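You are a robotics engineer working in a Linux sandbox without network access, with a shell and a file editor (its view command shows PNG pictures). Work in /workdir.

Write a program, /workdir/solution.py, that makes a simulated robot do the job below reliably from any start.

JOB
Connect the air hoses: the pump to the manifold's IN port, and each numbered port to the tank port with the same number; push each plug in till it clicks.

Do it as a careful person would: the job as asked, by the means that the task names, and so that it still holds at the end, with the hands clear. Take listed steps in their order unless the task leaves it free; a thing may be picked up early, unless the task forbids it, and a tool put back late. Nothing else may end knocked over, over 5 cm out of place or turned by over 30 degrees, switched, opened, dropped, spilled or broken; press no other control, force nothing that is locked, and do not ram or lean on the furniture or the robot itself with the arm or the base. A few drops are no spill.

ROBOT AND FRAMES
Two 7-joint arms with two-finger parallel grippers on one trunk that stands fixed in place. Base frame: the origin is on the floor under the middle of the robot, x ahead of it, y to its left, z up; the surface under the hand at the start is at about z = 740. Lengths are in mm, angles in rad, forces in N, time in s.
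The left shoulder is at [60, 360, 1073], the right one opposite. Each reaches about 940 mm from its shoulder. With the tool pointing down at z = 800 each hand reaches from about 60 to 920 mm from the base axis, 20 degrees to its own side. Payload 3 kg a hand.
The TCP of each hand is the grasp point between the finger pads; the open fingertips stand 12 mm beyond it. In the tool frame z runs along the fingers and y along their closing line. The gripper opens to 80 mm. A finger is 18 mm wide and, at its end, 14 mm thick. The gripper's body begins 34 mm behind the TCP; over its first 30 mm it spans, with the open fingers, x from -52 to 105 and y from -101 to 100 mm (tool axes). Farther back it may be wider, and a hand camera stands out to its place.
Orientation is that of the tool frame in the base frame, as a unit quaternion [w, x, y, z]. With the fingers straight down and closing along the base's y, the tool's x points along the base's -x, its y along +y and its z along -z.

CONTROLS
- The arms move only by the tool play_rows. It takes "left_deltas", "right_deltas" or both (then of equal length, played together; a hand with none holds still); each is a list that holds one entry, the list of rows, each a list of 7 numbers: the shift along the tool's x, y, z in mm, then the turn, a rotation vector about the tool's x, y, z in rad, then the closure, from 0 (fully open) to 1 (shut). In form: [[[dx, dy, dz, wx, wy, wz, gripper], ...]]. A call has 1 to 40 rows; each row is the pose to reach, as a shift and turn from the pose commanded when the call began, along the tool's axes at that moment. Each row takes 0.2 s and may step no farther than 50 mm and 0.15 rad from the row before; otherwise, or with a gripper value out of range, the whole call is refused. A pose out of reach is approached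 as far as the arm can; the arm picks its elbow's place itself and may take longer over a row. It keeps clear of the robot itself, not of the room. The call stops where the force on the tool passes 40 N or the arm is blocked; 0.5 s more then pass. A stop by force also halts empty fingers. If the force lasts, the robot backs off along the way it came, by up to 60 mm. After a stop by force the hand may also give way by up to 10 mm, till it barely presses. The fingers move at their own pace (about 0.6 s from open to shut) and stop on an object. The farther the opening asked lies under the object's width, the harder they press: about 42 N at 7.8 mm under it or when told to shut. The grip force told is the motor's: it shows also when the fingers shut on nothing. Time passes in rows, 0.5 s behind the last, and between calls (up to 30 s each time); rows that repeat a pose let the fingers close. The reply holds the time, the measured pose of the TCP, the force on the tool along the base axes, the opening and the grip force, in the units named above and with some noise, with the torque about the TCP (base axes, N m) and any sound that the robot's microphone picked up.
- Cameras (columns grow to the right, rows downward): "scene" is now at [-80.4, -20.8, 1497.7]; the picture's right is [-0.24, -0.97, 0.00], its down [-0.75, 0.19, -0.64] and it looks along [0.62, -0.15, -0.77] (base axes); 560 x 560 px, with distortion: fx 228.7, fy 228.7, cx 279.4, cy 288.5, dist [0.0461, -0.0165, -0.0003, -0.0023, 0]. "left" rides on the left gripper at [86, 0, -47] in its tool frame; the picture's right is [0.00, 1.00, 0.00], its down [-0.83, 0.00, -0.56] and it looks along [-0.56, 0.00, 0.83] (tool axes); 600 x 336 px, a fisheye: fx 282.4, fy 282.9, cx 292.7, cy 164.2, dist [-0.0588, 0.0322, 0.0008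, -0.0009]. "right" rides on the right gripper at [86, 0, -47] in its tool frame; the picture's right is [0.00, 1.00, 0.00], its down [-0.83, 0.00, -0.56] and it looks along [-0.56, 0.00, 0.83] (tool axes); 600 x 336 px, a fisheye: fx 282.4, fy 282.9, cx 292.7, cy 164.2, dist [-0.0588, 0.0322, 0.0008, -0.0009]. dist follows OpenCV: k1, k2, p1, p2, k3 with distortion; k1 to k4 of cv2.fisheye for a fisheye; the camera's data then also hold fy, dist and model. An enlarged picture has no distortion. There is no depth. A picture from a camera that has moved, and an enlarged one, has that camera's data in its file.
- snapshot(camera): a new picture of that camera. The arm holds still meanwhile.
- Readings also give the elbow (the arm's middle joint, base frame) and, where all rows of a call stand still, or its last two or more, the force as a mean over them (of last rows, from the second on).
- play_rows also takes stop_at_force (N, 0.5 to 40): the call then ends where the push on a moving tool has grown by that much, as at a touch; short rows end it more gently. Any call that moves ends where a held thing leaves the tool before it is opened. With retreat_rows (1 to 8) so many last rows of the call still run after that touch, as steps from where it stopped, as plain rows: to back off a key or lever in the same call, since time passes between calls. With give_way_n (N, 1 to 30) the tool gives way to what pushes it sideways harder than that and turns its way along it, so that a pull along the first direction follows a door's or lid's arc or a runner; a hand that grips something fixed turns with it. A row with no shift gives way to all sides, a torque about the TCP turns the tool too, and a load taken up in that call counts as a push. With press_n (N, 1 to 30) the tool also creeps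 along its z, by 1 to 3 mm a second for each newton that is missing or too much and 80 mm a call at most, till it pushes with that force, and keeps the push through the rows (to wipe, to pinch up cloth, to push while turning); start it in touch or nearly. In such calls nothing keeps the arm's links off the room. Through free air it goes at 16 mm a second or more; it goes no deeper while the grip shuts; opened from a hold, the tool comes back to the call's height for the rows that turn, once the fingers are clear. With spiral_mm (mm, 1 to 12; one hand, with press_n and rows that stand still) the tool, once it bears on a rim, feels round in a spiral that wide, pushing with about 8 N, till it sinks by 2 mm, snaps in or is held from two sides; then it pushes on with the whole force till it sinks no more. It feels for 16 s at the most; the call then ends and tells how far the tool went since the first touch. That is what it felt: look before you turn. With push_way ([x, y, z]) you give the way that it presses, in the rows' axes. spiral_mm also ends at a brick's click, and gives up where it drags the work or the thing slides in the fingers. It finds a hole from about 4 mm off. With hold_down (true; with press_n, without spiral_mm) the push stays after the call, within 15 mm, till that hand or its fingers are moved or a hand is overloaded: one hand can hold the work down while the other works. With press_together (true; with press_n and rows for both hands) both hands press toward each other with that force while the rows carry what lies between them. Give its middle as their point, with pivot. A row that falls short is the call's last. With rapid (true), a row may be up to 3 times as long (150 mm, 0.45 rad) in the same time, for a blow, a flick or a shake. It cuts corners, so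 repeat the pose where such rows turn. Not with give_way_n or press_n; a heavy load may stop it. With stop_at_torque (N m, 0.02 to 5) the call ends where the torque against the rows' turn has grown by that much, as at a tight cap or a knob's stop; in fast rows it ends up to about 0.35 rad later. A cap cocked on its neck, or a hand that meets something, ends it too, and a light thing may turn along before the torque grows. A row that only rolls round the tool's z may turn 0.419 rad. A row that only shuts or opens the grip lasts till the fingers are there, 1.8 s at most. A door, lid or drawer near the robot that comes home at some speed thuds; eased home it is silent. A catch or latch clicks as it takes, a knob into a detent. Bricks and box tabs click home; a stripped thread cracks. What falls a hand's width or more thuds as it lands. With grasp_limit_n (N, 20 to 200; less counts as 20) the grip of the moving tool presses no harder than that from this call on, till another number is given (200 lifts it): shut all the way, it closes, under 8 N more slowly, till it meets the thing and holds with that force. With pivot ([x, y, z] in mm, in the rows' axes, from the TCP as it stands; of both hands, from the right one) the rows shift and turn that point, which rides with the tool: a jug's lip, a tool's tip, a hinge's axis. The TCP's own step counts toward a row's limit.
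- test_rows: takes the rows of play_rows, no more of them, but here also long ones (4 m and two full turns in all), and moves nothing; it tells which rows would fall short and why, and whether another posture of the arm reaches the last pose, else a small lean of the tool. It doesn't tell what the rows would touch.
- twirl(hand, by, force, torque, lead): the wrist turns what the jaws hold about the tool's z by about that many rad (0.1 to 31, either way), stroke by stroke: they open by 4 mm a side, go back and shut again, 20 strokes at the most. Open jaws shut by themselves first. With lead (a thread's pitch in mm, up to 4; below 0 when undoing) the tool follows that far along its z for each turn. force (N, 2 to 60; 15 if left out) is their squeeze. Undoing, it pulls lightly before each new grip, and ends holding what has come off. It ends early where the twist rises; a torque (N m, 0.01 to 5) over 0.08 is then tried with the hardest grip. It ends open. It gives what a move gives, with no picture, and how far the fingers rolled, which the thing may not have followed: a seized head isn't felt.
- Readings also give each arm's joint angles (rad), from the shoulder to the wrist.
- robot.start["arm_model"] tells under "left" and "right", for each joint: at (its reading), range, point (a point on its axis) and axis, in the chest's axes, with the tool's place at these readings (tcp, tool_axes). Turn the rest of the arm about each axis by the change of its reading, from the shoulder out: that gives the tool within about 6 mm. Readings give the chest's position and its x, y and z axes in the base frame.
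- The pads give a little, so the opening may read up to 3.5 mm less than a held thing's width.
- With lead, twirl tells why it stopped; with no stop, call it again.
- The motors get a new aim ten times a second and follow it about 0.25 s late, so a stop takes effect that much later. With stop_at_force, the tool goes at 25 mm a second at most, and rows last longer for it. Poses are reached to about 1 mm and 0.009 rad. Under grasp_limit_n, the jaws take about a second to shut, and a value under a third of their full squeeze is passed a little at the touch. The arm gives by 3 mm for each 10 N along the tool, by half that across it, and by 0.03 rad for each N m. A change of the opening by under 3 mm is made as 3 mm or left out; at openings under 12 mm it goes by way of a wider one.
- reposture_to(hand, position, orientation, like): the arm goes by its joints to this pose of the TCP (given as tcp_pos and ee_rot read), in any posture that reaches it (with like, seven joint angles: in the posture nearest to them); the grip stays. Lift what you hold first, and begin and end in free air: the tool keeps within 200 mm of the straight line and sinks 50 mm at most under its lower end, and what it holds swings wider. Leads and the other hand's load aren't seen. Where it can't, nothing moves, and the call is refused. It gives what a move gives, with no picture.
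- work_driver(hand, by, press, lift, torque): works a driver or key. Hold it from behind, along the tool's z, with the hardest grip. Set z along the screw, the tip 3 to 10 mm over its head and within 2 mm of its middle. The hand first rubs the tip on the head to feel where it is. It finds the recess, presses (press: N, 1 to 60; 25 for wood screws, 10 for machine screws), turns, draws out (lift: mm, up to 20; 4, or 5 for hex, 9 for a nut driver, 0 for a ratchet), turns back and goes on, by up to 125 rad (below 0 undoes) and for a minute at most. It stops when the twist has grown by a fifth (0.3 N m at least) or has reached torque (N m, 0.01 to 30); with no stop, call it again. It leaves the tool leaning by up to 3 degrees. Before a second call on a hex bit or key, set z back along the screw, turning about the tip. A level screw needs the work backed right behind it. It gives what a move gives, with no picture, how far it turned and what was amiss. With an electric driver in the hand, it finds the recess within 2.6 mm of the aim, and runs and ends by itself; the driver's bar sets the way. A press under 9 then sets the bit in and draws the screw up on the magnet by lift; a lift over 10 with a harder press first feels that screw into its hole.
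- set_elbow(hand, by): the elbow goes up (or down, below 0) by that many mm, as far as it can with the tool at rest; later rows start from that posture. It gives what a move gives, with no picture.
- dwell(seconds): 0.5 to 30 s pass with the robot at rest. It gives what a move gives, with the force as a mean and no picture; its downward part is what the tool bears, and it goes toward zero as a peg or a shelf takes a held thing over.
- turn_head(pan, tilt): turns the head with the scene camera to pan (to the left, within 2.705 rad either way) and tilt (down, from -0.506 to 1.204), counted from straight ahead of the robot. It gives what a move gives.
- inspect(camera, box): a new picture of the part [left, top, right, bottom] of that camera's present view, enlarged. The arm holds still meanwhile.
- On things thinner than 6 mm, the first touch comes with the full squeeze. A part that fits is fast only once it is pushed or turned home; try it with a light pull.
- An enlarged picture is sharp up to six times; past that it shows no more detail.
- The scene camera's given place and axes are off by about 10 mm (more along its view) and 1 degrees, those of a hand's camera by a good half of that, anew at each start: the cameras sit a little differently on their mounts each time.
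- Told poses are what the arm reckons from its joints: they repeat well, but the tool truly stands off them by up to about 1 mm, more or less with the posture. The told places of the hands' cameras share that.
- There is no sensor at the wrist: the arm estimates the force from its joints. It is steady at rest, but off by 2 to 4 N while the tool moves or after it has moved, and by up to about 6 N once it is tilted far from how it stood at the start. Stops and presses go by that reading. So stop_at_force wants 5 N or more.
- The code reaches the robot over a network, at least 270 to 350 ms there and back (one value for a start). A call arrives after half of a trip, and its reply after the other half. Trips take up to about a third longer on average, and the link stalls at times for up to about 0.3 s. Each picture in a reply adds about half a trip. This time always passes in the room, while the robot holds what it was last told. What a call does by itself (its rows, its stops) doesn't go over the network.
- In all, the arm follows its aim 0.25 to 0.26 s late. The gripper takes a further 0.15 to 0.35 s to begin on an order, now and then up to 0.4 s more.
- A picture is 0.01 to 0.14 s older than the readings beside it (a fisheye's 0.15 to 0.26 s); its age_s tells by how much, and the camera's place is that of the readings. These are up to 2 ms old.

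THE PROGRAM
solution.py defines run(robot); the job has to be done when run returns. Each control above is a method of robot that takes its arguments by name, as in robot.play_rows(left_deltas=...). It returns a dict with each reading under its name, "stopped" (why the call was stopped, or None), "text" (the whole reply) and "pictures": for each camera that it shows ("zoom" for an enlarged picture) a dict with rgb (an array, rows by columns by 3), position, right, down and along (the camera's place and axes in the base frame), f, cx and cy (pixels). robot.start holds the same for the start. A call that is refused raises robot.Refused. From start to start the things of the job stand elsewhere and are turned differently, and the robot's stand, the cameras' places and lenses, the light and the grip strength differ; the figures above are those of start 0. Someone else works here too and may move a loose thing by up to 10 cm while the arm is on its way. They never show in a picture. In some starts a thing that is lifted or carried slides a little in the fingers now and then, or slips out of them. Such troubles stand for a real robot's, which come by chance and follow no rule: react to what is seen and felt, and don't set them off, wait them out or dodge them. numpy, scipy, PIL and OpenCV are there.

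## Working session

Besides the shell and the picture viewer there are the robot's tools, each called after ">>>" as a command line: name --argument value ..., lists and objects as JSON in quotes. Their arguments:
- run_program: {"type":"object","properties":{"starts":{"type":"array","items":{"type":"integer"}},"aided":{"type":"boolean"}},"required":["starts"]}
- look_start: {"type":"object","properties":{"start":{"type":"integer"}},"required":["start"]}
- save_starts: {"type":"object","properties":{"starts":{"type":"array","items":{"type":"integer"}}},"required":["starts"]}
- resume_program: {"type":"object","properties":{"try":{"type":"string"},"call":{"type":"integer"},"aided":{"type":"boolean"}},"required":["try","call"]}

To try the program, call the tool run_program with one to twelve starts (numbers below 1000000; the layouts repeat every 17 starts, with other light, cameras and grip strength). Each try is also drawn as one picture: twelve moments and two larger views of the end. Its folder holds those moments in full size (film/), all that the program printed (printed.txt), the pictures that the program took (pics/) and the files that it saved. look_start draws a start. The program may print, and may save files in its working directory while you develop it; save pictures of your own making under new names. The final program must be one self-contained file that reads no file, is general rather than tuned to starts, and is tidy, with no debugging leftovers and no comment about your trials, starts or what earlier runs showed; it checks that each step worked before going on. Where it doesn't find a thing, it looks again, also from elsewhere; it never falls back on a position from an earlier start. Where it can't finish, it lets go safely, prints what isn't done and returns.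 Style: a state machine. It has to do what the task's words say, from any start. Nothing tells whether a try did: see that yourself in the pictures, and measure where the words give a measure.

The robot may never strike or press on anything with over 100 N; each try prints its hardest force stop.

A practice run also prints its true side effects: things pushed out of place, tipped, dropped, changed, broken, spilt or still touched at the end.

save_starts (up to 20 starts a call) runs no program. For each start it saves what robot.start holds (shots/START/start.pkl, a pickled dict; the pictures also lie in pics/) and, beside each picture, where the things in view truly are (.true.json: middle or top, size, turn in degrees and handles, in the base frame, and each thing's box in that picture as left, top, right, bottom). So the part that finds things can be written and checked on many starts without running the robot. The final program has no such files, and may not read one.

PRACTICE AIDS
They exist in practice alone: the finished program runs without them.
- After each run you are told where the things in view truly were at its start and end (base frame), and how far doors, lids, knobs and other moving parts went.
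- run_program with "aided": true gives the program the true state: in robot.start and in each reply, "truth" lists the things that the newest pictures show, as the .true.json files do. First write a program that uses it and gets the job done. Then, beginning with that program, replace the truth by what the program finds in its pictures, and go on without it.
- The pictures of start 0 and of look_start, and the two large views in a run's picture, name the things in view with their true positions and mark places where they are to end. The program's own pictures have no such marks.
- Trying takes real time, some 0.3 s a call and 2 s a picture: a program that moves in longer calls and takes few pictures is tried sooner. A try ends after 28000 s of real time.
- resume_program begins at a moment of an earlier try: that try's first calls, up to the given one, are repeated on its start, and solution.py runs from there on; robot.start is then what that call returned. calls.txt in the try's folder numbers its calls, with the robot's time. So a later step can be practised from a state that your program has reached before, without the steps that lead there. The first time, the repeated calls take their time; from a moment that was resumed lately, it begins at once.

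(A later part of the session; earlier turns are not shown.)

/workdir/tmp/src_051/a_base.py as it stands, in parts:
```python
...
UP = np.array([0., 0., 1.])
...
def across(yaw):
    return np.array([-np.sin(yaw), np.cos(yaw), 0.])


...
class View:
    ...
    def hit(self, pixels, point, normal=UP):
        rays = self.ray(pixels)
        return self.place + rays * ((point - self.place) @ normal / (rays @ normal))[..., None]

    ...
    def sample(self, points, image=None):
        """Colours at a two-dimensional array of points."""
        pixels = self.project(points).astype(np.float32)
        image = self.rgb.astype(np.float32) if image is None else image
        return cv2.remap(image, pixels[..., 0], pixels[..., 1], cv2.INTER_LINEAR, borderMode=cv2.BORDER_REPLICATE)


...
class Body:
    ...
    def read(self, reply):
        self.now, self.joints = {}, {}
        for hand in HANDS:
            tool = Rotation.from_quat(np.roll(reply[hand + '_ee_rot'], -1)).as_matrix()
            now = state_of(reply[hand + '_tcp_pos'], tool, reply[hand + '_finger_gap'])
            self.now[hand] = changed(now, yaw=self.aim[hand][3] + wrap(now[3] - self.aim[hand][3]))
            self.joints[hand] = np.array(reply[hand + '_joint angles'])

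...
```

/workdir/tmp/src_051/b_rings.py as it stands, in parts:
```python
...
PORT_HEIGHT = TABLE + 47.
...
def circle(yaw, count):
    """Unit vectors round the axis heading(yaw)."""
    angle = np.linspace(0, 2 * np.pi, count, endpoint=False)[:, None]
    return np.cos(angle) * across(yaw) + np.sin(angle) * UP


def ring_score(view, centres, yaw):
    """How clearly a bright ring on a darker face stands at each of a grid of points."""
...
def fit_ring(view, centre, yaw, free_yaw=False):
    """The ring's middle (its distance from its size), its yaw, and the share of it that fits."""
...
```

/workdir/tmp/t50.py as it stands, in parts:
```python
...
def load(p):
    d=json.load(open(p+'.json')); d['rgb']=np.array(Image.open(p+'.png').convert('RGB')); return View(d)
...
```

>>> run_program --starts '[1003,2718,31416,47110,58213,90210,123457,271829,404041,555557,777781,999983]'

```text
start 1003: the program ran to its end; ended at 980 s after 464 calls; force stops 0; side effects: none; picture: runs/054_start1003/film.png
truly, at the start (base frame, mm): green air hose middle [687.0, -126.0, 748.0]; hose plug middle [685.0, 144.0, 751.0], turned -164.0 degrees; hose plug middle [688.0, -395.0, 752.0], turned -32.0 degrees; green air hose middle [649.0, -226.0, 748.0]; hose plug middle [648.0, 44.0, 751.0], turned -164.0 degrees; hose plug middle [651.0, -495.0, 752.0], turned -32.0 degrees; green air hose middle [611.0, -126.0, 748.0]; hose plug middle [609.0, 143.0, 751.0], turned -164.0 degrees; hose plug middle [612.0, -395.0, 751.0], turned -9.0 degrees; green air hose middle [573.0, -226.0, 748.0]; hose plug middle [572.0, 43.0, 751.0], turned -156.0 degrees; hose plug middle [575.0, -496.0, 751.0], turned -9.0 degrees; green air hose middle [535.0, -126.0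, 748.0]; hose plug middle [533.0, 143.0, 751.0], turned -155.0 degrees; hose plug middle [536.0, -396.0, 751.0], turned -9.0 degrees; green and red twin tank middle [780.0, 100.0, 822.0], turned -90.0 degrees
truly, at the end (base frame, mm): green air hose middle [643.0, -66.0, 764.0]; hose plug middle [730.0, 139.0, 787.0], turned -81.0 degrees; hose plug middle [737.0, -266.0, 787.0], turned -99.0 degrees; green air hose middle [609.0, -361.0, 764.0]; hose plug middle [736.0, -224.0, 786.0], turned -80.0 degrees; hose plug middle [733.0, -492.0, 786.0], turned 162.0 degrees; green air hose middle [604.0, -65.0, 763.0]; hose plug middle [732.0, 56.0, 786.0], turned 80.0 degrees; hose plug middle [737.0, -179.0, 786.0], turned 101.0 degrees; green air hose middle [598.0, -366.0, 764.0]; hose plug middle [737.0, -311.0, 786.0], turned 80.0 degrees; hose plug middle [732.0, -409.0, 786.0], turned 119.0 degrees; green air hose middle [597.0, -99.0, 766.0]; hose plug middle [731.0, -43.0, 787.0], turned 88.0 degrees; hose plug middle [736.0, -136.0, 787.0], turned 101.0 degrees; air manifold middle [784.0, -223.0, 776.0], turned -90.0 degrees
all five hoses are connected, and each plug has clicked

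start 2718: the program ran to its end; ended at 917 s after 456 calls; force stops 0; side effects: none; picture: runs/054_start2718/film.png
truly, at the start (base frame, mm): green air hose middle [677.0, -130.0, 748.0]; hose plug middle [677.0, 139.0, 751.0], turned -101.0 degrees; hose plug middle [677.0, -399.0, 751.0], turned -6.0 degrees; green air hose middle [639.0, -230.0, 748.0]; hose plug middle [639.0, 39.0, 751.0], turned -95.0 degrees; hose plug middle [639.0, -499.0, 751.0], turned -5.0 degrees; green air hose middle [601.0, -130.0, 748.0]; hose plug middle [601.0, 139.0, 751.0], turned -129.0 degrees; hose plug middle [601.0, -399.0, 751.0], turned -4.0 degrees; green air hose middle [563.0, -230.0, 748.0]; hose plug middle [563.0, 39.0, 751.0], turned -30.0 degrees; hose plug middle [563.0, -499.0, 751.0], turned -5.0 degrees; green air hose middle [525.0, -130.0, 748.0]; hose plug middle [525.0, 139.0, 751.0], turned -30.0 degrees; hose plug middle [525.0, -399.0, 751.0], turned -5.0 degrees; green and red twin tank middle [772.0, 95.0, 822.0], turned -90.0 degrees
truly, at the end (base frame, mm): green air hose middle [634.0, -68.0, 763.0]; hose plug middle [721.0, 137.0, 787.0], turned 85.0 degrees; hose plug middle [725.0, -269.0, 787.0], turned 100.0 degrees; green air hose middle [597.0, -364.0, 763.0]; hose plug middle [724.0, -227.0, 786.0], turned -79.0 degrees; hose plug middle [722.0, -496.0, 786.0], turned -154.0 degrees; green air hose middle [593.0, -68.0, 763.0]; hose plug middle [721.0, 54.0, 786.0], turned -61.0 degrees; hose plug middle [725.0, -182.0, 786.0], turned 118.0 degrees; green air hose middle [586.0, -365.0, 764.0]; hose plug middle [724.0, -314.0, 786.0], turned -85.0 degrees; hose plug middle [721.0, -413.0, 787.0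], turned 109.0 degrees; green air hose middle [586.0, -98.0, 767.0]; hose plug middle [720.0, -47.0, 788.0], turned -107.0 degrees; hose plug middle [725.0, -139.0, 786.0], turned -104.0 degrees; air manifold middle [772.0, -226.0, 776.0], turned -90.0 degrees
all five hoses are connected, and each plug has clicked

start 31416: the program ran to its end; ended at 938 s after 460 calls; force stops 0; side effects: none; picture: runs/054_start31416/film.png
truly, at the start (base frame, mm): green air hose middle [687.0, -126.0, 748.0]; hose plug middle [685.0, 144.0, 751.0], turned -164.0 degrees; hose plug middle [688.0, -395.0, 752.0], turned -32.0 degrees; green air hose middle [649.0, -226.0, 748.0]; hose plug middle [648.0, 44.0, 751.0], turned -164.0 degrees; hose plug middle [651.0, -495.0, 752.0], turned -32.0 degrees; green air hose middle [611.0, -126.0, 748.0]; hose plug middle [609.0, 143.0, 751.0], turned -164.0 degrees; hose plug middle [612.0, -395.0, 751.0], turned -9.0 degrees; green air hose middle [573.0, -226.0, 748.0]; hose plug middle [572.0, 43.0, 751.0], turned -156.0 degrees; hose plug middle [575.0, -496.0, 751.0], turned -9.0 degrees; green air hose middle [535.0, -126.0, 748.0]; hose plug middle [533.0, 143.0, 751.0], turned -155.0 degrees; hose plug middle [536.0, -396.0, 751.0], turned -9.0 degrees; green and red twin tank middle [780.0, 100.0, 822.0], turned -90.0 degrees
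truly, at the end (base frame, mm): green air hose middle [645.0, -64.0, 763.0]; hose plug middle [732.0, 141.0, 787.0], turned 14.0 degrees; hose plug middle [737.0, -266.0, 787.0], turned 97.0 degrees; green air hose middle [609.0, -360.0, 763.0]; hose plug middle [737.0, -223.0, 786.0], turned -79.0 degrees; hose plug middle [732.0, -491.0, 786.0], turned 129.0 degrees; green air hose middle [605.0, -63.0, 763.0]; hose plug middle [732.0, 58.0, 786.0], turned 15.0 degrees; hose plug middle [737.0, -179.0, 786.0], turned 108.0 degrees; green air hose middle [598.0, -362.0, 764.0]; hose plug middle [736.0, -310.0, 786.0], turned -82.0 degrees; hose plug middle [733.0, -408.0, 787.0], turned 125.0 degrees; green air hose middle [597.0, -99.0, 766.0]; hose plug middle [731.0, -42.0, 787.0], turned 102.0 degrees; hose plug middle [737.0, -135.0, 787.0], turned 99.0 degrees; air manifold middle [783.0, -223.0, 776.0], turned -90.0 degrees
all five hoses are connected, and each plug has clicked

start 47110: the program ran to its end; ended at 942 s after 462 calls; force stops 0; side effects: none; picture: runs/054_start47110/film.png
truly, at the start (base frame, mm): green air hose middle [680.0, -131.0, 748.0]; hose plug middle [688.0, 138.0, 751.0], turned -166.0 degrees; hose plug middle [672.0, -400.0, 752.0], turned -34.0 degrees; green air hose middle [639.0, -230.0, 748.0]; hose plug middle [647.0, 39.0, 751.0], turned -166.0 degrees; hose plug middle [631.0, -499.0, 752.0], turned -34.0 degrees; green air hose middle [604.0, -129.0, 748.0]; hose plug middle [612.0, 140.0, 751.0], turned -166.0 degrees; hose plug middle [596.0, -398.0, 751.0], turned -11.0 degrees; green air hose middle [563.0, -228.0, 748.0]; hose plug middle [571.0, 42.0, 751.0], turned -158.0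 degrees; hose plug middle [555.0, -497.0, 751.0], turned -11.0 degrees; green air hose middle [528.0, -127.0, 748.0]; hose plug middle [536.0, 143.0, 751.0], turned -157.0 degrees; hose plug middle [520.0, -396.0, 751.0], turned -11.0 degrees; green and red twin tank middle [781.0, 91.0, 822.0], turned -92.0 degrees
truly, at the end (base frame, mm): green air hose middle [639.0, -70.0, 763.0]; hose plug middle [731.0, 133.0, 787.0], turned 84.0 degrees; hose plug middle [725.0, -273.0, 787.0], turned 95.0 degrees; green air hose middle [594.0, -363.0, 764.0]; hose plug middle [726.0, -231.0, 786.0], turned -76.0 degrees; hose plug middle [714.0, -499.0, 786.0], turned 119.0 degrees; green air hose middle [599.0, -67.0, 763.0]; hose plug middle [730.0, 50.0, 786.0], turned 75.0 degrees; hose plug middle [727.0, -186.0, 786.0], turned 101.0 degrees; green air hose middle [583.0, -371.0, 765.0]; hose plug middle [723.0, -318.0, 786.0], turned 78.0 degrees; hose plug middle [716.0, -416.0, 787.0], turned 99.0 degrees; green air hose middle [591.0, -101.0, 766.0]; hose plug middle [726.0, -49.0, 787.0], turned 96.0 degrees; hose plug middle [729.0, -143.0, 787.0], turned 97.0 degrees; air manifold middle [773.0, -232.0, 776.0], turned -92.0 degrees
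all five hoses are connected, and each plug has clicked

start 58213: the program ran to its end; ended at 954 s after 467 calls; force stops 0; side effects: none; picture: runs/054_start58213/film.png
truly, at the start (base frame, mm): green air hose middle [678.0, -127.0, 748.0]; hose plug middle [682.0, 142.0, 751.0], turned -165.0 degrees; hose plug middle [674.0, -396.0, 752.0], turned -33.0 degrees; green air hose middle [638.0, -227.0, 748.0]; hose plug middle [642.0, 43.0, 751.0], turned -165.0 degrees; hose plug middle [634.0, -496.0, 752.0], turned -33.0 degrees; green air hose middle [602.0, -126.0, 748.0]; hose plug middle [606.0, 143.0, 751.0], turned -165.0 degrees; hose plug middle [598.0, -395.0, 751.0], turned -10.0 degrees; green air hose middle [562.0, -226.0, 748.0]; hose plug middle [566.0, 44.0, 751.0], turned -157.0 degrees; hose plug middle [558.0, -495.0, 751.0], turned -10.0 degrees; green air hose middle [526.0, -125.0, 748.0]; hose plug middle [530.0, 144.0, 751.0], turned -156.0 degrees; hose plug middle [522.0, -394.0, 751.0], turned -10.0 degrees; green and red twin tank middle [776.0, 96.0, 822.0], turned -91.0 degrees
truly, at the end (base frame, mm): green air hose middle [635.0, -67.0, 763.0]; hose plug middle [726.0, 137.0, 787.0], turned 16.0 degrees; hose plug middle [725.0, -269.0, 787.0], turned 95.0 degrees; green air hose middle [595.0, -360.0, 763.0]; hose plug middle [725.0, -226.0, 786.0], turned 82.0 degrees; hose plug middle [717.0, -495.0, 786.0], turned 100.0 degrees; green air hose middle [597.0, -65.0, 763.0]; hose plug middle [727.0, 53.0, 786.0], turned 78.0 degrees; hose plug middle [726.0, -182.0, 786.0], turned 100.0 degrees; green air hose middle [584.0, -366.0, 764.0]; hose plug middle [724.0, -313.0, 786.0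], turned -78.0 degrees; hose plug middle [717.0, -412.0, 786.0], turned 104.0 degrees; green air hose middle [588.0, -98.0, 766.0]; hose plug middle [724.0, -46.0, 787.0], turned 87.0 degrees; hose plug middle [727.0, -138.0, 787.0], turned 102.0 degrees; air manifold middle [772.0, -226.0, 776.0], turned -91.0 degrees
all five hoses are connected, and each plug has clicked

start 90210: the program ran to its end; ended at 1214 s after 578 calls; force stops 0; side effects: none; picture: runs/054_start90210/film.png
truly, at the start (base frame, mm): green air hose middle [680.0, -147.0, 748.0]; hose plug middle [672.0, 122.0, 751.0], turned -162.0 degrees; hose plug middle [689.0, -416.0, 752.0], turned -31.0 degrees; green air hose middle [646.0, -248.0, 748.0]; hose plug middle [637.0, 21.0, 751.0], turned -162.0 degrees; hose plug middle [654.0, -517.0, 752.0], turned -31.0 degrees; green air hose middle [604.0, -149.0, 748.0]; hose plug middle [596.0, 120.0, 751.0], turned -162.0 degrees; hose plug middle [613.0, -419.0, 751.0], turned -7.0 degrees; green air hose middle [570.0, -251.0, 748.0]; hose plug middle [561.0, 19.0, 751.0], turned -155.0 degrees; hose plug middle [578.0, -520.0, 751.0], turned -8.0 degrees; green air hose middle [528.0, -152.0, 748.0]; hose plug middle [520.0, 117.0, 751.0], turned -153.0 degrees; hose plug middle [537.0, -421.0, 751.0], turned -8.0 degrees; green and red twin tank middle [768.0, 81.0, 822.0], turned -88.0 degrees
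truly, at the end (base frame, mm): green air hose middle [636.0, -88.0, 763.0]; hose plug middle [716.0, 120.0, 787.0], turned 87.0 degrees; hose plug middle [734.0, -286.0, 787.0], turned 96.0 degrees; green air hose middle [610.0, -382.0, 763.0]; hose plug middle [733.0, -243.0, 786.0], turned 84.0 degrees; hose plug middle [737.0, -512.0, 786.0], turned 104.0 degrees; green air hose middle [596.0, -88.0, 763.0]; hose plug middle [720.0, 37.0, 786.0], turned 62.0 degrees; hose plug middle [732.0, -199.0, 786.0], turned 104.0 degrees; green air hose middle [598.0, -387.0, 764.0]; hose plug middle [735.0, -330.0, 786.0], turned -81.0 degrees; hose plug middle [734.0, -429.0, 787.0], turned 122.0 degrees; green air hose middle [591.0, -123.0, 766.0]; hose plug middle [723.0, -63.0, 787.0], turned 94.0 degrees; hose plug middle [731.0, -155.0, 787.0], turned 101.0 degrees; air manifold middle [780.0, -241.0, 776.0], turned -88.0 degrees
sight_port: the port is not where it was
sight_port: the port is not where it was
sight_port: the port is not where it was
sight_port: the port is not where it was
all five hoses are connected, and each plug has clicked

start 123457: the program ran to its end; ended at 940 s after 459 calls; force stops 0; side effects: none; picture: runs/054_start123457/film.png
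truly, at the start (base frame, mm): green air hose middle [680.0, -131.0, 748.0]; hose plug middle [688.0, 139.0, 751.0], turned -166.0 degrees; hose plug middle [672.0, -400.0, 752.0], turned -34.0 degrees; green air hose middle [639.0, -230.0, 748.0]; hose plug middle [647.0, 40.0, 751.0], turned -166.0 degrees; hose plug middle [631.0, -499.0, 752.0], turned -34.0 degrees; green air hose middle [604.0, -128.0, 748.0]; hose plug middle [612.0, 141.0, 751.0], turned -166.0 degrees; hose plug middle [596.0, -398.0, 751.0], turned -11.0 degrees; green air hose middle [563.0, -227.0, 748.0]; hose plug middle [571.0, 42.0, 751.0], turned -158.0 degrees; hose plug middle [555.0, -497.0, 751.0], turned -11.0 degrees; green air hose middle [528.0, -126.0, 748.0]; hose plug middle [536.0, 143.0, 751.0], turned -157.0 degrees; hose plug middle [520.0, -395.0, 751.0], turned -11.0 degrees; green and red twin tank middle [781.0, 92.0, 822.0], turned -92.0 degrees
truly, at the end (base frame, mm): green air hose middle [637.0, -69.0, 763.0]; hose plug middle [732.0, 134.0, 787.0], turned -83.0 degrees; hose plug middle [724.0, -272.0, 787.0], turned -102.0 degrees; green air hose middle [593.0, -363.0, 763.0]; hose plug middle [725.0, -230.0, 786.0], turned -77.0 degrees; hose plug middle [713.0, -498.0, 786.0], turned 124.0 degrees; green air hose middle [599.0, -67.0, 762.0]; hose plug middle [730.0, 50.0, 786.0], turned 74.0 degrees; hose plug middle [726.0, -185.0, 786.0], turned 100.0 degrees; green air hose middle [582.0, -365.0, 764.0]; hose plug middle [723.0, -317.0, 786.0], turned -84.0 degrees; hose plug middle [715.0, -415.0, 787.0], turned 100.0 degrees; green air hose middle [590.0, -96.0, 766.0]; hose plug middle [727.0, -49.0, 787.0], turned -93.0 degrees; hose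 plug middle [728.0, -142.0, 787.0], turned -97.0 degrees; air manifold middle [772.0, -231.0, 776.0], turned -92.0 degrees
all five hoses are connected, and each plug has clicked

start 271829: the program ran to its end; ended at 966 s after 468 calls; force stops 0; side effects: none; picture: runs/054_start271829/film.png
truly, at the start (base frame, mm): green air hose middle [677.0, -130.0, 748.0]; hose plug middle [677.0, 140.0, 751.0], turned -101.0 degrees; hose plug middle [677.0, -399.0, 751.0], turned -6.0 degrees; green air hose middle [639.0, -230.0, 748.0]; hose plug middle [639.0, 40.0, 751.0], turned -95.0 degrees; hose plug middle [639.0, -499.0, 751.0], turned -5.0 degrees; green air hose middle [601.0, -130.0, 748.0]; hose plug middle [601.0, 140.0, 751.0], turned -129.0 degrees; hose plug middle [601.0, -399.0, 751.0], turned -4.0 degrees; green air hose middle [563.0, -230.0, 748.0]; hose plug middle [563.0, 39.0, 751.0], turned -30.0 degrees; hose plug middle [563.0, -499.0, 751.0], turned -5.0 degrees; green air hose middle [525.0, -130.0, 748.0]; hose plug middle [525.0, 139.0, 751.0], turned -30.0 degrees; hose plug middle [525.0, -399.0, 751.0], turned -5.0 degrees; green and red twin tank middle [772.0, 95.0, 822.0], turned -90.0 degrees
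truly, at the end (base frame, mm): green air hose middle [633.0, -70.0, 763.0]; hose plug middle [722.0, 135.0, 787.0], turned -46.0 degrees; hose plug middle [725.0, -270.0, 787.0], turned 104.0 degrees; green air hose middle [598.0, -364.0, 763.0]; hose plug middle [726.0, -227.0, 786.0], turned -79.0 degrees; hose plug middle [722.0, -496.0, 786.0], turned 142.0 degrees; green air hose middle [595.0, -68.0, 763.0]; hose plug middle [724.0, 52.0, 786.0], turned -24.0 degrees; hose plug middle [727.0, -183.0, 786.0], turned 107.0 degrees; green air hose middle [587.0, -364.0, 764.0]; hose plug middle [725.0, -314.0, 786.0], turned -84.0 degrees; hose plug middle [722.0, -413.0, 787.0], turned -175.0 degrees; green air hose middle [587.0, -98.0, 766.0]; hose plug middle [721.0, -47.0, 787.0], turned -93.0 degrees; hose plug middle [727.0, -139.0, 787.0], turned -98.0 degrees; air manifold middle [773.0, -227.0, 776.0], turned -90.0 degrees
all five hoses are connected, and each plug has clicked

start 404041: the program ran to its end; ended at 966 s after 463 calls; force stops 0; side effects: none; picture: runs/054_start404041/film.png
truly, at the start (base frame, mm): green air hose middle [727.0, -130.0, 748.0]; hose plug middle [727.0, 140.0, 751.0], turned -101.0 degrees; hose plug middle [727.0, -399.0, 751.0], turned -6.0 degrees; green air hose middle [689.0, -230.0, 748.0]; hose plug middle [689.0, 40.0, 751.0], turned -95.0 degrees; hose plug middle [689.0, -499.0, 751.0], turned -5.0 degrees; green air hose middle [651.0, -130.0, 748.0]; hose plug middle [651.0, 140.0, 751.0], turned -129.0 degrees; hose plug middle [651.0, -399.0, 751.0], turned -4.0 degrees; green air hose middle [613.0, -230.0, 748.0]; hose plug middle [613.0, 40.0, 751.0], turned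 -30.0 degrees; hose plug middle [613.0, -499.0, 751.0], turned -5.0 degrees; green air hose middle [575.0, -130.0, 748.0]; hose plug middle [575.0, 140.0, 751.0], turned -30.0 degrees; hose plug middle [575.0, -399.0, 751.0], turned -5.0 degrees; green and red twin tank middle [822.0, 95.0, 822.0], turned -90.0 degrees
truly, at the end (base frame, mm): green air hose middle [684.0, -69.0, 763.0]; hose plug middle [773.0, 136.0, 787.0], turned -82.0 degrees; hose plug middle [774.0, -271.0, 787.0], turned -102.0 degrees; green air hose middle [648.0, -365.0, 763.0]; hose plug middle [775.0, -228.0, 786.0], turned 81.0 degrees; hose plug middle [772.0, -497.0, 786.0], turned 101.0 degrees; green air hose middle [645.0, -68.0, 763.0]; hose plug middle [773.0, 53.0, 786.0], turned -58.0 degrees; hose plug middle [775.0, -184.0, 786.0], turned 106.0 degrees; green air hose middle [636.0, -370.0, 764.0]; hose plug middle [774.0, -315.0, 786.0], turned -83.0 degrees; hose plug middle [771.0, -414.0, 787.0], turned 102.0 degrees; green air hose middle [637.0, -103.0, 766.0]; hose plug middle [771.0, -48.0, 788.0], turned 101.0 degrees; hose plug middle [775.0, -140.0, 787.0], turned 102.0 degrees; grey rubber mat middle [720.0, -180.0, 742.0], turned -90.0 degrees
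all five hoses are connected, and each plug has clicked

start 555557: the program ran to its end; ended at 982 s after 471 calls; force stops 0; side effects: none; picture: runs/054_start555557/film.png
truly, at the start (base frame, mm): green air hose middle [677.0, -130.0, 748.0]; hose plug middle [677.0, 140.0, 751.0], turned -101.0 degrees; hose plug middle [677.0, -399.0, 751.0], turned -6.0 degrees; green air hose middle [639.0, -230.0, 748.0]; hose plug middle [639.0, 40.0, 751.0], turned -95.0 degrees; hose plug middle [639.0, -499.0, 751.0], turned -5.0 degrees; green air hose middle [601.0, -130.0, 748.0]; hose plug middle [601.0, 140.0, 751.0], turned -129.0 degrees; hose plug middle [601.0, -399.0, 751.0], turned -4.0 degrees; green air hose middle [563.0, -230.0, 748.0]; hose plug middle [563.0, 39.0, 751.0], turned -30.0 degrees; hose plug middle [563.0, -499.0, 751.0], turned -5.0 degrees; green air hose middle [525.0, -130.0, 748.0]; hose plug middle [525.0, 139.0, 751.0], turned -30.0 degrees; hose plug middle [525.0, -399.0, 751.0], turned -5.0 degrees; grey rubber mat middle [665.0, -180.0, 742.0], turned -90.0 degrees
truly, at the end (base frame, mm): green air hose middle [635.0, -71.0, 763.0]; hose plug middle [722.0, 135.0, 787.0], turned -80.0 degrees; hose plug middle [726.0, -272.0, 787.0], turned 96.0 degrees; green air hose middle [598.0, -364.0, 763.0]; hose plug middle [726.0, -229.0, 786.0], turned 82.0 degrees; hose plug middle [723.0, -497.0, 786.0], turned 101.0 degrees; green air hose middle [595.0, -69.0, 763.0]; hose plug middle [722.0, 52.0, 786.0], turned 59.0 degrees; hose plug middle [726.0, -185.0, 786.0], turned 101.0 degrees; green air hose middle [588.0, -373.0, 765.0]; hose plug middle [726.0, -316.0, 786.0], turned 79.0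 degrees; hose plug middle [723.0, -414.0, 786.0], turned 99.0 degrees; green air hose middle [587.0, -104.0, 767.0]; hose plug middle [721.0, -48.0, 788.0], turned 102.0 degrees; hose plug middle [726.0, -141.0, 787.0], turned 97.0 degrees; air manifold middle [773.0, -228.0, 776.0], turned -90.0 degrees
all five hoses are connected, and each plug has clicked

start 777781: the program ran to its end; ended at 928 s after 455 calls; force stops 0; side effects: none; picture: runs/054_start777781/film.png
truly, at the start (base frame, mm): green air hose middle [677.0, -130.0, 748.0]; hose plug middle [677.0, 140.0, 751.0], turned -101.0 degrees; hose plug middle [677.0, -399.0, 751.0], turned -6.0 degrees; green air hose middle [639.0, -230.0, 748.0]; hose plug middle [639.0, 40.0, 751.0], turned -95.0 degrees; hose plug middle [639.0, -499.0, 751.0], turned -5.0 degrees; green air hose middle [601.0, -130.0, 748.0]; hose plug middle [601.0, 140.0, 751.0], turned -129.0 degrees; hose plug middle [601.0, -399.0, 751.0], turned -4.0 degrees; green air hose middle [563.0, -230.0, 748.0]; hose plug middle [563.0, 39.0, 751.0], turned -30.0 degrees; hose plug middle [563.0, -499.0, 751.0], turned -5.0 degrees; green air hose middle [525.0, -130.0, 748.0]; hose plug middle [525.0, 139.0, 751.0], turned -30.0 degrees; hose plug middle [525.0, -399.0, 751.0], turned -5.0 degrees; grey rubber mat middle [665.0, -180.0, 742.0], turned -90.0 degrees
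truly, at the end (base frame, mm): green air hose middle [634.0, -69.0, 763.0]; hose plug middle [722.0, 136.0, 787.0], turned 42.0 degrees; hose plug middle [725.0, -271.0, 787.0], turned 97.0 degrees; green air hose middle [597.0, -364.0, 763.0]; hose plug middle [725.0, -228.0, 786.0], turned -81.0 degrees; hose plug middle [721.0, -497.0, 786.0], turned -154.0 degrees; green air hose middle [594.0, -68.0, 762.0]; hose plug middle [721.0, 53.0, 786.0], turned 53.0 degrees; hose plug middle [725.0, -184.0, 786.0], turned 103.0 degrees; green air hose middle [586.0, -367.0, 765.0]; hose plug middle [725.0, -315.0, 786.0], turned -83.0 degrees; hose plug middle [721.0, -414.0, 787.0], turned 101.0 degrees; green air hose middle [586.0, -98.0, 766.0]; hose plug middle [721.0, -47.0, 787.0], turned -99.0 degrees; hose plug middle [725.0, -140.0, 786.0], turned -97.0 degrees; air manifold middle [772.0, -228.0, 776.0], turned -90.0 degrees
all five hoses are connected, and each plug has clicked

start 999983: the program ran to its end; ended at 1003 s after 458 calls; force stops 0; side effects: none; picture: runs/054_start999983/film.png
truly, at the start (base frame, mm): green air hose middle [733.0, -138.0, 748.0]; hose plug middle [731.0, 131.0, 751.0], turned -164.0 degrees; hose plug middle [736.0, -408.0, 752.0], turned -32.0 degrees; green air hose middle [696.0, -239.0, 748.0]; hose plug middle [694.0, 31.0, 751.0], turned -163.0 degrees; hose plug middle [699.0, -508.0, 752.0], turned -32.0 degrees; green air hose middle [657.0, -139.0, 748.0]; hose plug middle [655.0, 130.0, 751.0], turned -163.0 degrees; hose plug middle [660.0, -408.0, 751.0], turned -8.0 degrees; green air hose middle [620.0, -239.0, 748.0]; hose plug middle [618.0, 30.0, 751.0], turned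 -156.0 degrees; hose plug middle [623.0, -509.0, 751.0], turned -9.0 degrees; green air hose middle [581.0, -140.0, 748.0]; hose plug middle [578.0, 129.0, 751.0], turned -154.0 degrees; hose plug middle [584.0, -409.0, 751.0], turned -9.0 degrees; green and red twin tank middle [826.0, 88.0, 822.0], turned -89.0 degrees
truly, at the end (base frame, mm): green air hose middle [692.0, -76.0, 763.0]; hose plug middle [777.0, 130.0, 787.0], turned 87.0 degrees; hose plug middle [783.0, -277.0, 787.0], turned 95.0 degrees; green air hose middle [657.0, -372.0, 764.0]; hose plug middle [784.0, -235.0, 786.0], turned -80.0 degrees; hose plug middle [781.0, -504.0, 786.0], turned 173.0 degrees; green air hose middle [651.0, -75.0, 763.0]; hose plug middle [777.0, 46.0, 786.0], turned 8.0 degrees; hose plug middle [783.0, -190.0, 786.0], turned 106.0 degrees; green air hose middle [646.0, -375.0, 764.0]; hose plug middle [784.0, -322.0, 786.0], turned -82.0 degrees; hose plug middle [781.0, -421.0, 787.0], turned 107.0 degrees; green air hose middle [644.0, -112.0, 766.0]; hose plug middle [777.0, -56.0, 787.0], turned -94.0 degrees; hose plug middle [784.0, -147.0, 787.0], turned 100.0 degrees; grey rubber mat middle [727.0, -188.0, 742.0], turned -89.0 degrees
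all five hoses are connected, and each plug has clicked
```

```bash
cd /workdir && cat src/b_rings.py; ls runs/054_start90210 | head; ls runs/054_start90210/pics | wc -l; grep -n "inspect\|reposture" runs/054_start90210/calls.txt | cut -c1-110 | awk 'NR>0' | sed -n 1,400p | awk '{print}' | grep -n "" | tail -150 | cut -c1-100 | head -5; cat tmp/mont.py tmp/tile.py tmp/L.py | head -60
```

```text
# ---------------------------------------------------------------- ports

PORT_HEIGHT = TABLE + 47.
RING_INNER, RING_OUTER = 7., 11.08


def circle(yaw, count):
    """Unit vectors round the axis heading(yaw)."""
    angle = np.linspace(0, 2 * np.pi, count, endpoint=False)[:, None]
    return np.cos(angle) * across(yaw) + np.sin(angle) * UP


def ring_score(view, centres, yaw):
    """How clearly a bright ring on a darker face stands at each of a grid of points."""
    bright = np.log(cv2.GaussianBlur(view.rgb.max(2).astype(np.float32), (0, 0), 0.6) + 25)
    contrast = []
    for way in circle(yaw, 12):
        inner, band, outer = (view.sample(centres + way * r, bright) for r in (5, 8.9, 13))
        contrast.append(band - np.maximum(inner, outer))
    return np.sort(contrast, 0)[1:6].mean(0) * view.shows(centres, 12)


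def peaks(score, least, spacing):
    """Row and column of the local maxima, best first."""
    top = cv2.dilate(score.astype(np.float32), np.ones((spacing, spacing), np.uint8))
    found = np.argwhere((score.astype(np.float32) >= top) & (score > least))
    return found[np.argsort(-score[tuple(found.T)])]


def edge_offsets(slope, offsets):
    """For each row of slopes, where the strongest edge lies."""
    weight = np.clip(slope - 0.5 * slope.max(1, keepdims=True), 0, None) + 1e-9
    return weight @ offsets / weight.sum(1)


def fit_ring(view, centre, yaw, free_yaw=False):
    """The ring's middle (its distance from its size), its yaw, and the share of it that fits."""
    image = cv2.GaussianBlur(view.rgb.astype(np.float32), (0, 0), 0.6)
    offsets = np.arange(-2, 2.01, 0.1)
    middle = (RING_INNER + RING_OUTER) / 2
    angle = np.linspace(0, 2 * np.pi, 60, endpoint=False)
    pixel = norm(centre - view.place) / view.focal[0]
    guess = centre
    for slack in (4, 2, 1, 1):
        ways = circle(yaw, len(angle))[:, None]
        colour = np.median(view.sample(centre + ways * middle, image), (0, 1))
        radii = []
        for radius, sign in ((RING_INNER, -1), (RING_OUTER, 1)):
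            strip = view.sample(centre + ways * (radius + sign * offsets)[:, None], image)
            step = colour - np.median(strip[:, -1], 0)
            slope = -np.gradient(strip @ step / (step @ step + 1), axis=1)
            radii.append(radius + sign * edge_offsets(slope, offsets))
        pixels = view.project(centre + ways[:, 0] * np.mean(radii, 0)[:, None])

        def misfit(change):
            moved = centre + change[:3]
            return norm(view.hit(pixels, moved, heading(yaw + free_yaw * change[3])) - moved) - middle

        tolerance = 0.1 + 0.3 * pixel
        fit = least_squares(lambda x: np.r_[misfit(x), 0.01 * x[:3], x[3]], np.zeros(4),
                            loss='cauchy', f_scale=tolerance * slack, x_scale=[1, 1, 1, 0.02], max_nfev=12)
        off = abs(misfit(fit.x))
        centre, yaw = centre + fit.x[:3], yaw + fit.x[3]
    width = radii[1] - radii[0] - (RING_OUTER - RING_INNER)
    sound = norm(centre - guess) < 0.25 * norm(guess - view.place)
    return centre, yaw, sound * np.mean((off < tolerance) & (abs(width) < 0.5 + pixel))


def tint(view, centre, yaw):
    """The ring's colour, apart from its brightness."""
    colour = np.median(view.sample(centre + 8.9 * circle(yaw, 24)[None]), (0, 1)) + 10
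    return colour / colour.sum()


def rings_on_face(view, centre, yaw, width, height=30):
    """The rings within a window of the upright plane through `centre`."""
    side, up = np.meshgrid(np.arange(-width, width, 1.), np.arange(-height, height, 1.))
    grid = centre + side[..., None] * across(yaw) + up[..., None] * UP
    fits = [fit_ring(view, grid[i, j], yaw) for i, j in peaks(ring_score(view, grid, yaw), 0.15, 21)[:6]]
    return [found for found, _, share in fits if share > 0.55]


def sight_error(view, mend, point, seen, depth_weight):
    """How far a camera with this mend would see `point` from where it saw it (camera axes)."""
    local = Rotation.from_rotvec(mend[3:]).inv().apply((point - view.told_place) @ view.told_axes - mend[:3])
    way, error = seen / norm(seen), local - seen
    return error - (1 - depth_weight) * way * (error @ way)
calls.txt
film
film.png
pics
printed.txt
solution.py
256
1:4:4 5.0 s inspect
2:5:5 5.5 s inspect
3:6:6 6.0 s inspect
4:9:9 11.5 s inspect
5:12:12 15.9 s inspect
import pickle, numpy as np, cv2, json
ims=[];hs=[]
for s in range(17):
    d=pickle.load(open(f'shots/{s}/start.pkl','rb'))
    p=d['pictures']
    im=p['scene']['rgb'][160:340,90:410]
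    im=cv2.resize(im,None,fx=2,fy=2,interpolation=cv2.INTER_CUBIC)
    cv2.putText(im,str(s),(5,25),0,1,(255,0,0),2)
    ims.append(im)
    h=np.hstack([p['right']['rgb'],p['left']['rgb']]).copy(); cv2.putText(h,str(s),(5,25),0,1,(255,0,0),2)
    hs.append(h)
    print(s,d['left_tcp_pos'],d['right_tcp_pos'],d['head pan, tilt'],p['scene']['position'],p['scene']['f'],p['left']['f'],p['right']['f'])
    seen={}
    for c in ['scene','left','right']:
        for t in json.load(open(f'shots/{s}/pics/000_{c}.true.json'))['things']:
            seen[(t['name'],tuple(t['centre']))]=t
    for k,t in seen.items():
        if 'hose' not in k[0]: print('    ',k,t.get('size'),t.get('yaw'),t.get('foot_top_z'), {a:b for a,b in t.items() if a not in ('name','centre','size','yaw','foot_top_z','box','tilt')})
    print('    ',sorted([t['centre'] for k,t in seen.items() if k[0]=='hose plug']))
ims.append(ims[0]*0)
cv2.imwrite('tmp/m0.png',np.vstack([np.hstack(ims[i*3:i*3+3]) for i in range(3)])[...,::-1])
cv2.imwrite('tmp/m1.png',np.vstack([np.hstack(ims[i*3:i*3+3]) for i in range(3,6)])[...,::-1])
for k in range(5):
    cv2.imwrite(f'tmp/h{k}.png',np.vstack(hs[k*4:k*4+4])[...,::-1])
import sys,cv2,numpy as np,os
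def tile(files,out,cols=3,scale=1.0):
    ims=[]
    for f in files:
        im=cv2.imread(f)
        if scale!=1: im=cv2.resize(im,None,fx=scale,fy=scale,interpolation=cv2.INTER_AREA if scale<1 else cv2.INTER_CUBIC)
        cv2.putText(im,os.path.basename(f),(5,18),0,0.55,(0,0,255),2); ims.append(im)
    rows=[]
    for i in range(0,len(ims),cols):
        r=ims[i:i+cols]; H=max(a.shape[0] for a in r)
        rows.append(np.hstack([np.pad(a,((0,H-a.shape[0]),(0,0),(0,0))) for a in r]))
    W=max(r.shape[1] for r in rows)
    cv2.imwrite(out,np.vstack([np.pad(r,((0,0),(0,W-r.shape[1]),(0,0))) for r in rows]))
if __name__=='__main__':
    tile(sys.argv[4:],sys.argv[1],int(sys.argv[2]),float(sys.argv[3]))
import pickle,glob,time,json
exec(''.join(open(f).read() for f in sorted(glob.glob('/workdir/src/[a-y]_*.py'))))
np.set_printoptions(precision=1,suppress=True,linewidth=200)
def load(f,mend=np.zeros(6)):
    d=json.load(open(f[:-4]+'.json')); d['rgb']=cv2.imread(f)[...,::-1].copy(); return View(d,mend)
```

View /workdir/runs/054_start90210/film.png

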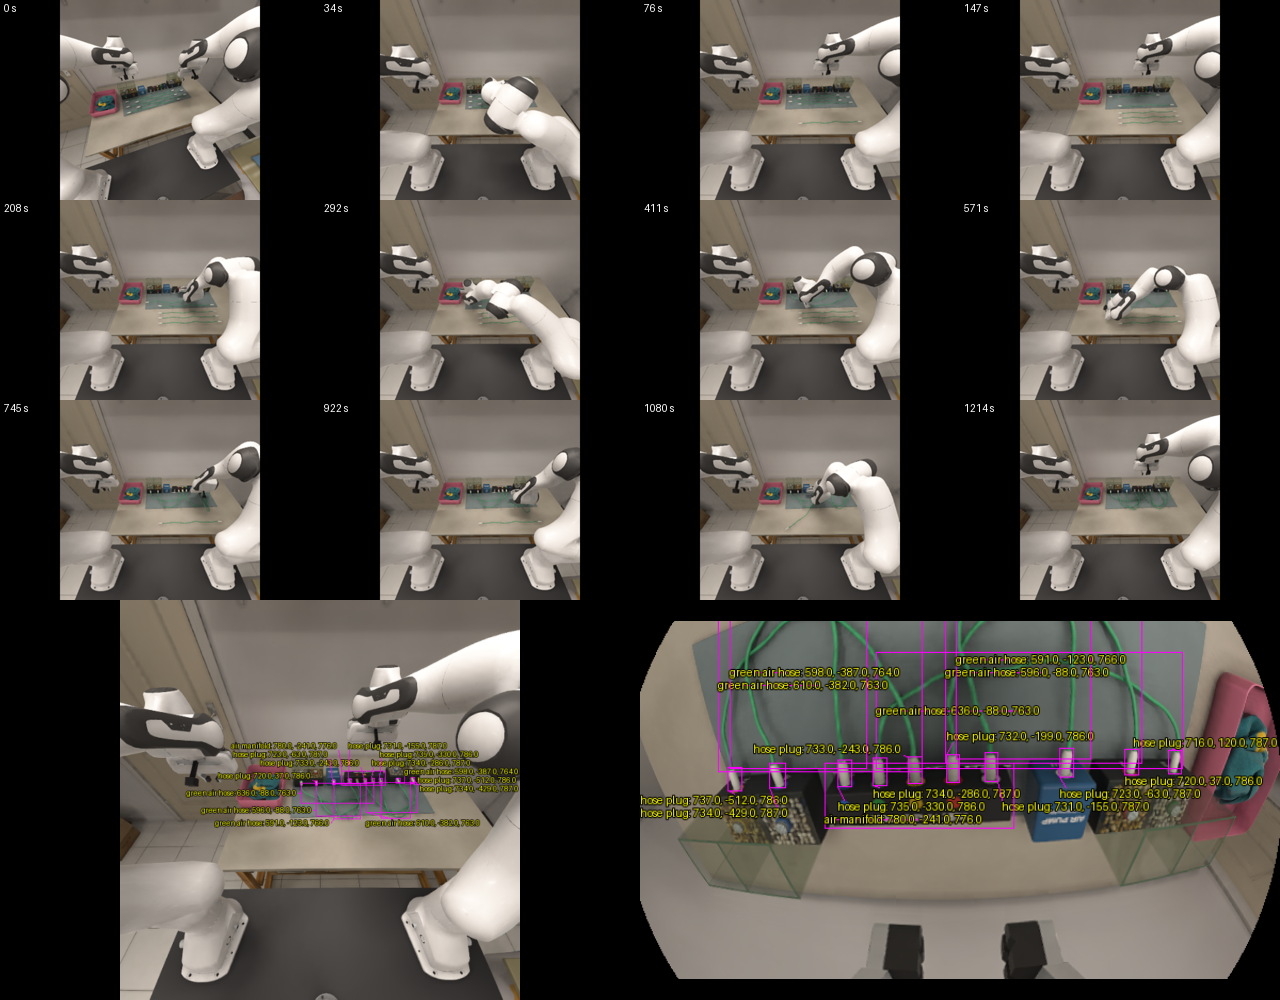

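```bash
cd /workdir && python3 - <<'E'
import glob,json,numpy as np
for f in sorted(glob.glob('runs/054_start90210/pics/*.json')):
    d=json.load(open(f))
    if 'position' in d and d['position'][2]<900 and 'zoom' in f:
        print(f.split('/')[-1], np.round(d['position']), round(d['f']), np.round(d['along'],2))
E
```

```text
014_zoom.json [ 554. -250.  860.] 370 [ 0.92  0.04 -0.39]
025_zoom.json [ 531. -312.  878.] 513 [ 0.86  0.31 -0.41]
029_zoom.json [ 527. -189.  877.] 516 [ 0.87 -0.26 -0.41]
113_zoom.json [ 602. -376.  895.] 661 [ 0.02 -0.29 -0.96]
123_zoom.json [ 590. -244.  812.] 1310 [ 0.92  0.03 -0.38]
125_zoom.json [ 590. -244.  812.] 1282 [ 0.92  0.03 -0.38]
127_zoom.json [ 590. -280.  788.] 1285 [ 0.92  0.03 -0.38]
166_zoom.json [580.  66. 812.] 1248 [ 0.92  0.03 -0.38]
167_zoom.json [580.  67. 812.] 1282 [ 0.92  0.03 -0.38]
169_zoom.json [579. 103. 788.] 1285 [ 0.92  0.03 -0.38]
195_zoom.json [ 547. -478.  895.] 661 [ 0.01 -0.29 -0.96]
207_zoom.json [ 599. -468.  812.] 1303 [ 0.92  0.03 -0.38]
208_zoom.json [ 599. -468.  812.] 1282 [ 0.92  0.03 -0.38]
210_zoom.json [ 600. -504.  788.] 1287 [ 0.92  0.03 -0.38]
239_zoom.json [ 530. -118.  895.] 664 [-0.03  0.29 -0.96]
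251_zoom.json [ 596. -299.  812.] 1251 [ 0.92  0.03 -0.39]
252_zoom.json [ 596. -299.  812.] 1282 [ 0.92  0.03 -0.39]
254_zoom.json [ 593. -262.  787.] 1285 [ 0.92  0.03 -0.39]
278_zoom.json [ 467. -478.  890.] 661 [ 0.01 -0.29 -0.96]
287_zoom.json [ 590. -156.  811.] 1300 [ 0.92  0.03 -0.38]
288_zoom.json [ 590. -156.  811.] 1282 [ 0.92  0.03 -0.38]
290_zoom.json [ 593. -192.  788.] 1285 [ 0.92  0.03 -0.38]
316_zoom.json [437. 112. 890.] 663 [ 0.01  0.29 -0.96]
328_zoom.json [583. -19. 811.] 1256 [ 0.92  0.03 -0.38]
329_zoom.json [583. -19. 811.] 1282 [ 0.92  0.03 -0.38]
331_zoom.json [584.  19. 788.] 1285 [ 0.92  0.03 -0.38]
356_zoom.json [ 410. -479.  890.] 661 [ 0.01 -0.29 -0.96]
365_zoom.json [ 598. -384.  812.] 1300 [ 0.92  0.03 -0.38]
366_zoom.json [ 598. -384.  812.] 1282 [ 0.92  0.03 -0.38]
368_zoom.json [ 601. -420.  788.] 1287 [ 0.92  0.03 -0.38]
399_zoom.json [423. -94. 890.] 728 [-0.12  0.27 -0.96]
409_zoom.json [ 602. -386.  812.] 1253 [ 0.92  0.03 -0.39]
423_zoom.json [423. -94. 890.] 736 [-0.12  0.26 -0.96]
434_zoom.json [ 603. -386.  812.] 1251 [ 0.92  0.03 -0.38]
462_zoom.json [ 448. -120.  890.] 684 [-0.07  0.28 -0.96]
472_zoom.json [ 602. -386.  812.] 1253 [ 0.92  0.03 -0.38]
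486_zoom.json [ 448. -121.  890.] 674 [-0.05  0.29 -0.96]
496_zoom.json [ 603. -386.  812.] 1251 [ 0.92  0.03 -0.38]
524_zoom.json [ 450. -146.  890.] 663 [-0.02  0.29 -0.96]
535_zoom.json [ 602. -387.  812.] 1253 [ 0.92  0.03 -0.39]
536_zoom.json [ 602. -387.  812.] 1282 [ 0.92  0.03 -0.39]
538_zoom.json [ 600. -348.  788.] 1286 [ 0.92  0.03 -0.38]
561_zoom.json [ 355. -481.  890.] 661 [ 0.01 -0.29 -0.96]
572_zoom.json [ 592. -110.  811.] 1307 [ 0.92  0.02 -0.38]
573_zoom.json [ 592. -110.  811.] 1282 [ 0.92  0.02 -0.38]
575_zoom.json [ 595. -146.  787.] 1285 [ 0.92  0.03 -0.38]
602_zoom.json [319.  80. 890.] 893 [-0.2   0.22 -0.96]
613_zoom.json [ 590. -120.  811.] 1253 [ 0.92  0.03 -0.38]
614_zoom.json [ 590. -119.  811.] 1282 [ 0.92  0.03 -0.38]
616_zoom.json [589. -82. 788.] 1286 [ 0.92  0.03 -0.38]
```

```bash
cd /workdir && P=runs/054_start90210/pics; python3 tmp/tile.py tmp/v.png 4 0.5 $P/{409,434,472,496,535,251,123,365}_zoom.png; cat > tmp/r1.py <<'E'
exec(open('tmp/L.py').read())
P='runs/054_start90210/pics/'
for n in (409,434,472,496,535,251,123,365,166,207,287,328,572,613):
    v=load(P+f'{n}_zoom.png')
    yaw=np.radians(2)
    # centre of picture, 120 mm off
    c=v.hit(np.array(v.rgb.shape[1::-1])/2.,UP*PORT_HEIGHT)
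    side,up=np.meshgrid(np.arange(-20,20,1.),np.arange(-20,20,1.))
    grid=c+side[...,None]*across(yaw)+up[...,None]*UP
    s=ring_score(v,grid,yaw)
    i,j=np.unravel_index(np.argmax(s),s.shape)
    print(n,c,round(s.max(),3),i,j,fit_ring(v,grid[i,j],yaw), np.median(v.sample(grid[i,j]+8.9*circle(yaw,24)[None]),(0,1)), np.median(v.sample(grid[i,j]+13*circle(yaw,24)[None]),(0,1)), np.median(v.sample(grid[i,j]+5*circle(yaw,24)[None]),(0,1)))
E
python3 tmp/r1.py
```

```text
409 [ 922.2 -247.3  787. ] 0.004 23 8 (array([ 923.9, -258.2,  789.8]), np.float64(0.03490658503988659), np.float64(0.13333333333333333)) [28.2 53.3 92.6] [25.8 39.2 42.1] [25.2 40.  59.7]
434 [ 939.4 -239.8  787. ] 0.001 12 31 (array([ 931. , -231.4,  779.7]), np.float64(0.03490658503988659), np.float64(0.1)) [23.9 48.9 87.4] [24.3 50.2 70.7] [22.9 27.6 31.8]
472 [ 937.1 -240.6  787. ] 0.003 24 9 (array([ 931. , -254.2,  791.5]), np.float64(0.03490658503988659), np.float64(0.06666666666666667)) [30.7 57.  98.7] [29.6 56.9 63.9] [29.  39.8 54.4]
496 [ 947.3 -235.2  787. ] 0.07 8 16 (array([ 961.8, -232.6,  773.5]), np.float64(0.03490658503988659), np.float64(0.05)) [72.9 80.2 76.6] [24.7 27.6 27.1] [27.4 27.9 24.8]
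535 [ 927.4 -243.9  787. ] 0.407 9 16 (array([ 947.9, -238.8,  773.5]), np.float64(0.03490658503988659), np.float64(0.0)) [73.3 78.8 76.9] [24.4 28.  26.8] [27.3 28.5 25.1]
251 [ 930.3 -152.6  787. ] 0.594 9 17 (array([ 939.2, -152.1,  775.4]), np.float64(0.03490658503988659), np.float64(0.0)) [87.3 93.8 91.2] [28.1 31.1 30.4] [35.  35.3 29.8]
123 [ 946.8 -354.2  787. ] 0.567 10 26 (array([ 942.1, -347.1,  777.3]), np.float64(0.03490658503988659), np.float64(0.0)) [81.4 86.6 84.4] [26.8 29.8 28.6] [33.7 34.4 30.1]
365 [ 953.  -496.6  787. ] 0.653 10 25 (array([ 949.3, -490.5,  777.4]), np.float64(0.03490658503988659), np.float64(0.0)) [104.9 110.8 109.1] [35.9 39.5 38. ] [41.2 42.3 37.8]
166 [917.8 215.1 787. ] 0.57 10 12 (array([927.8, 211.5, 775.4]), np.float64(0.03490658503988659), np.float64(0.0)) [ 98.  101.2  98.9] [33.9 35.8 34.9] [38.6 39.2 33.6]
207 [ 965.9 -583.3  787. ] 0.408 9 25 (array([ 949.2, -573.2,  777.8]), np.float64(0.03490658503988659), np.float64(0.0)) [84.3 87.9 85.7] [33.9 36.1 34.9] [37.8 38.  34. ]
287 [ 969.9 -273.9  787. ] 0.267 11 28 (array([ 946.5, -259.2,  779.6]), np.float64(0.03490658503988659), np.float64(0.0)) [55.5 58.8 55.9] [25.4 28.9 27.6] [27.2 27.3 23.4]
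328 [883.5 113.4 787. ] 0.01 16 17 (array([931. , 129.7, 777.3]), np.float64(0.03490658503988659), np.float64(0.0)) [42.5 47.1 46.5] [40.4 44.  43.1] [40.8 43.  38.4]
572 [ 946.5 -221.7  787. ] 0.62 12 26 (array([ 949.5, -216.5,  779.1]), np.float64(0.03490658503988659), np.float64(0.0)) [75.1 80.8 78.9] [25.6 28.5 28. ] [25.7 26.6 24.7]
613 [936.   33.9 787. ] 0.125 9 14 (array([939.9,  29.2, 775.7]), np.float64(0.03490658503988659), np.float64(0.0)) [86.3 92.4 90.8] [32.2 56.4 75.1] [30.8 31.9 28.1]
```

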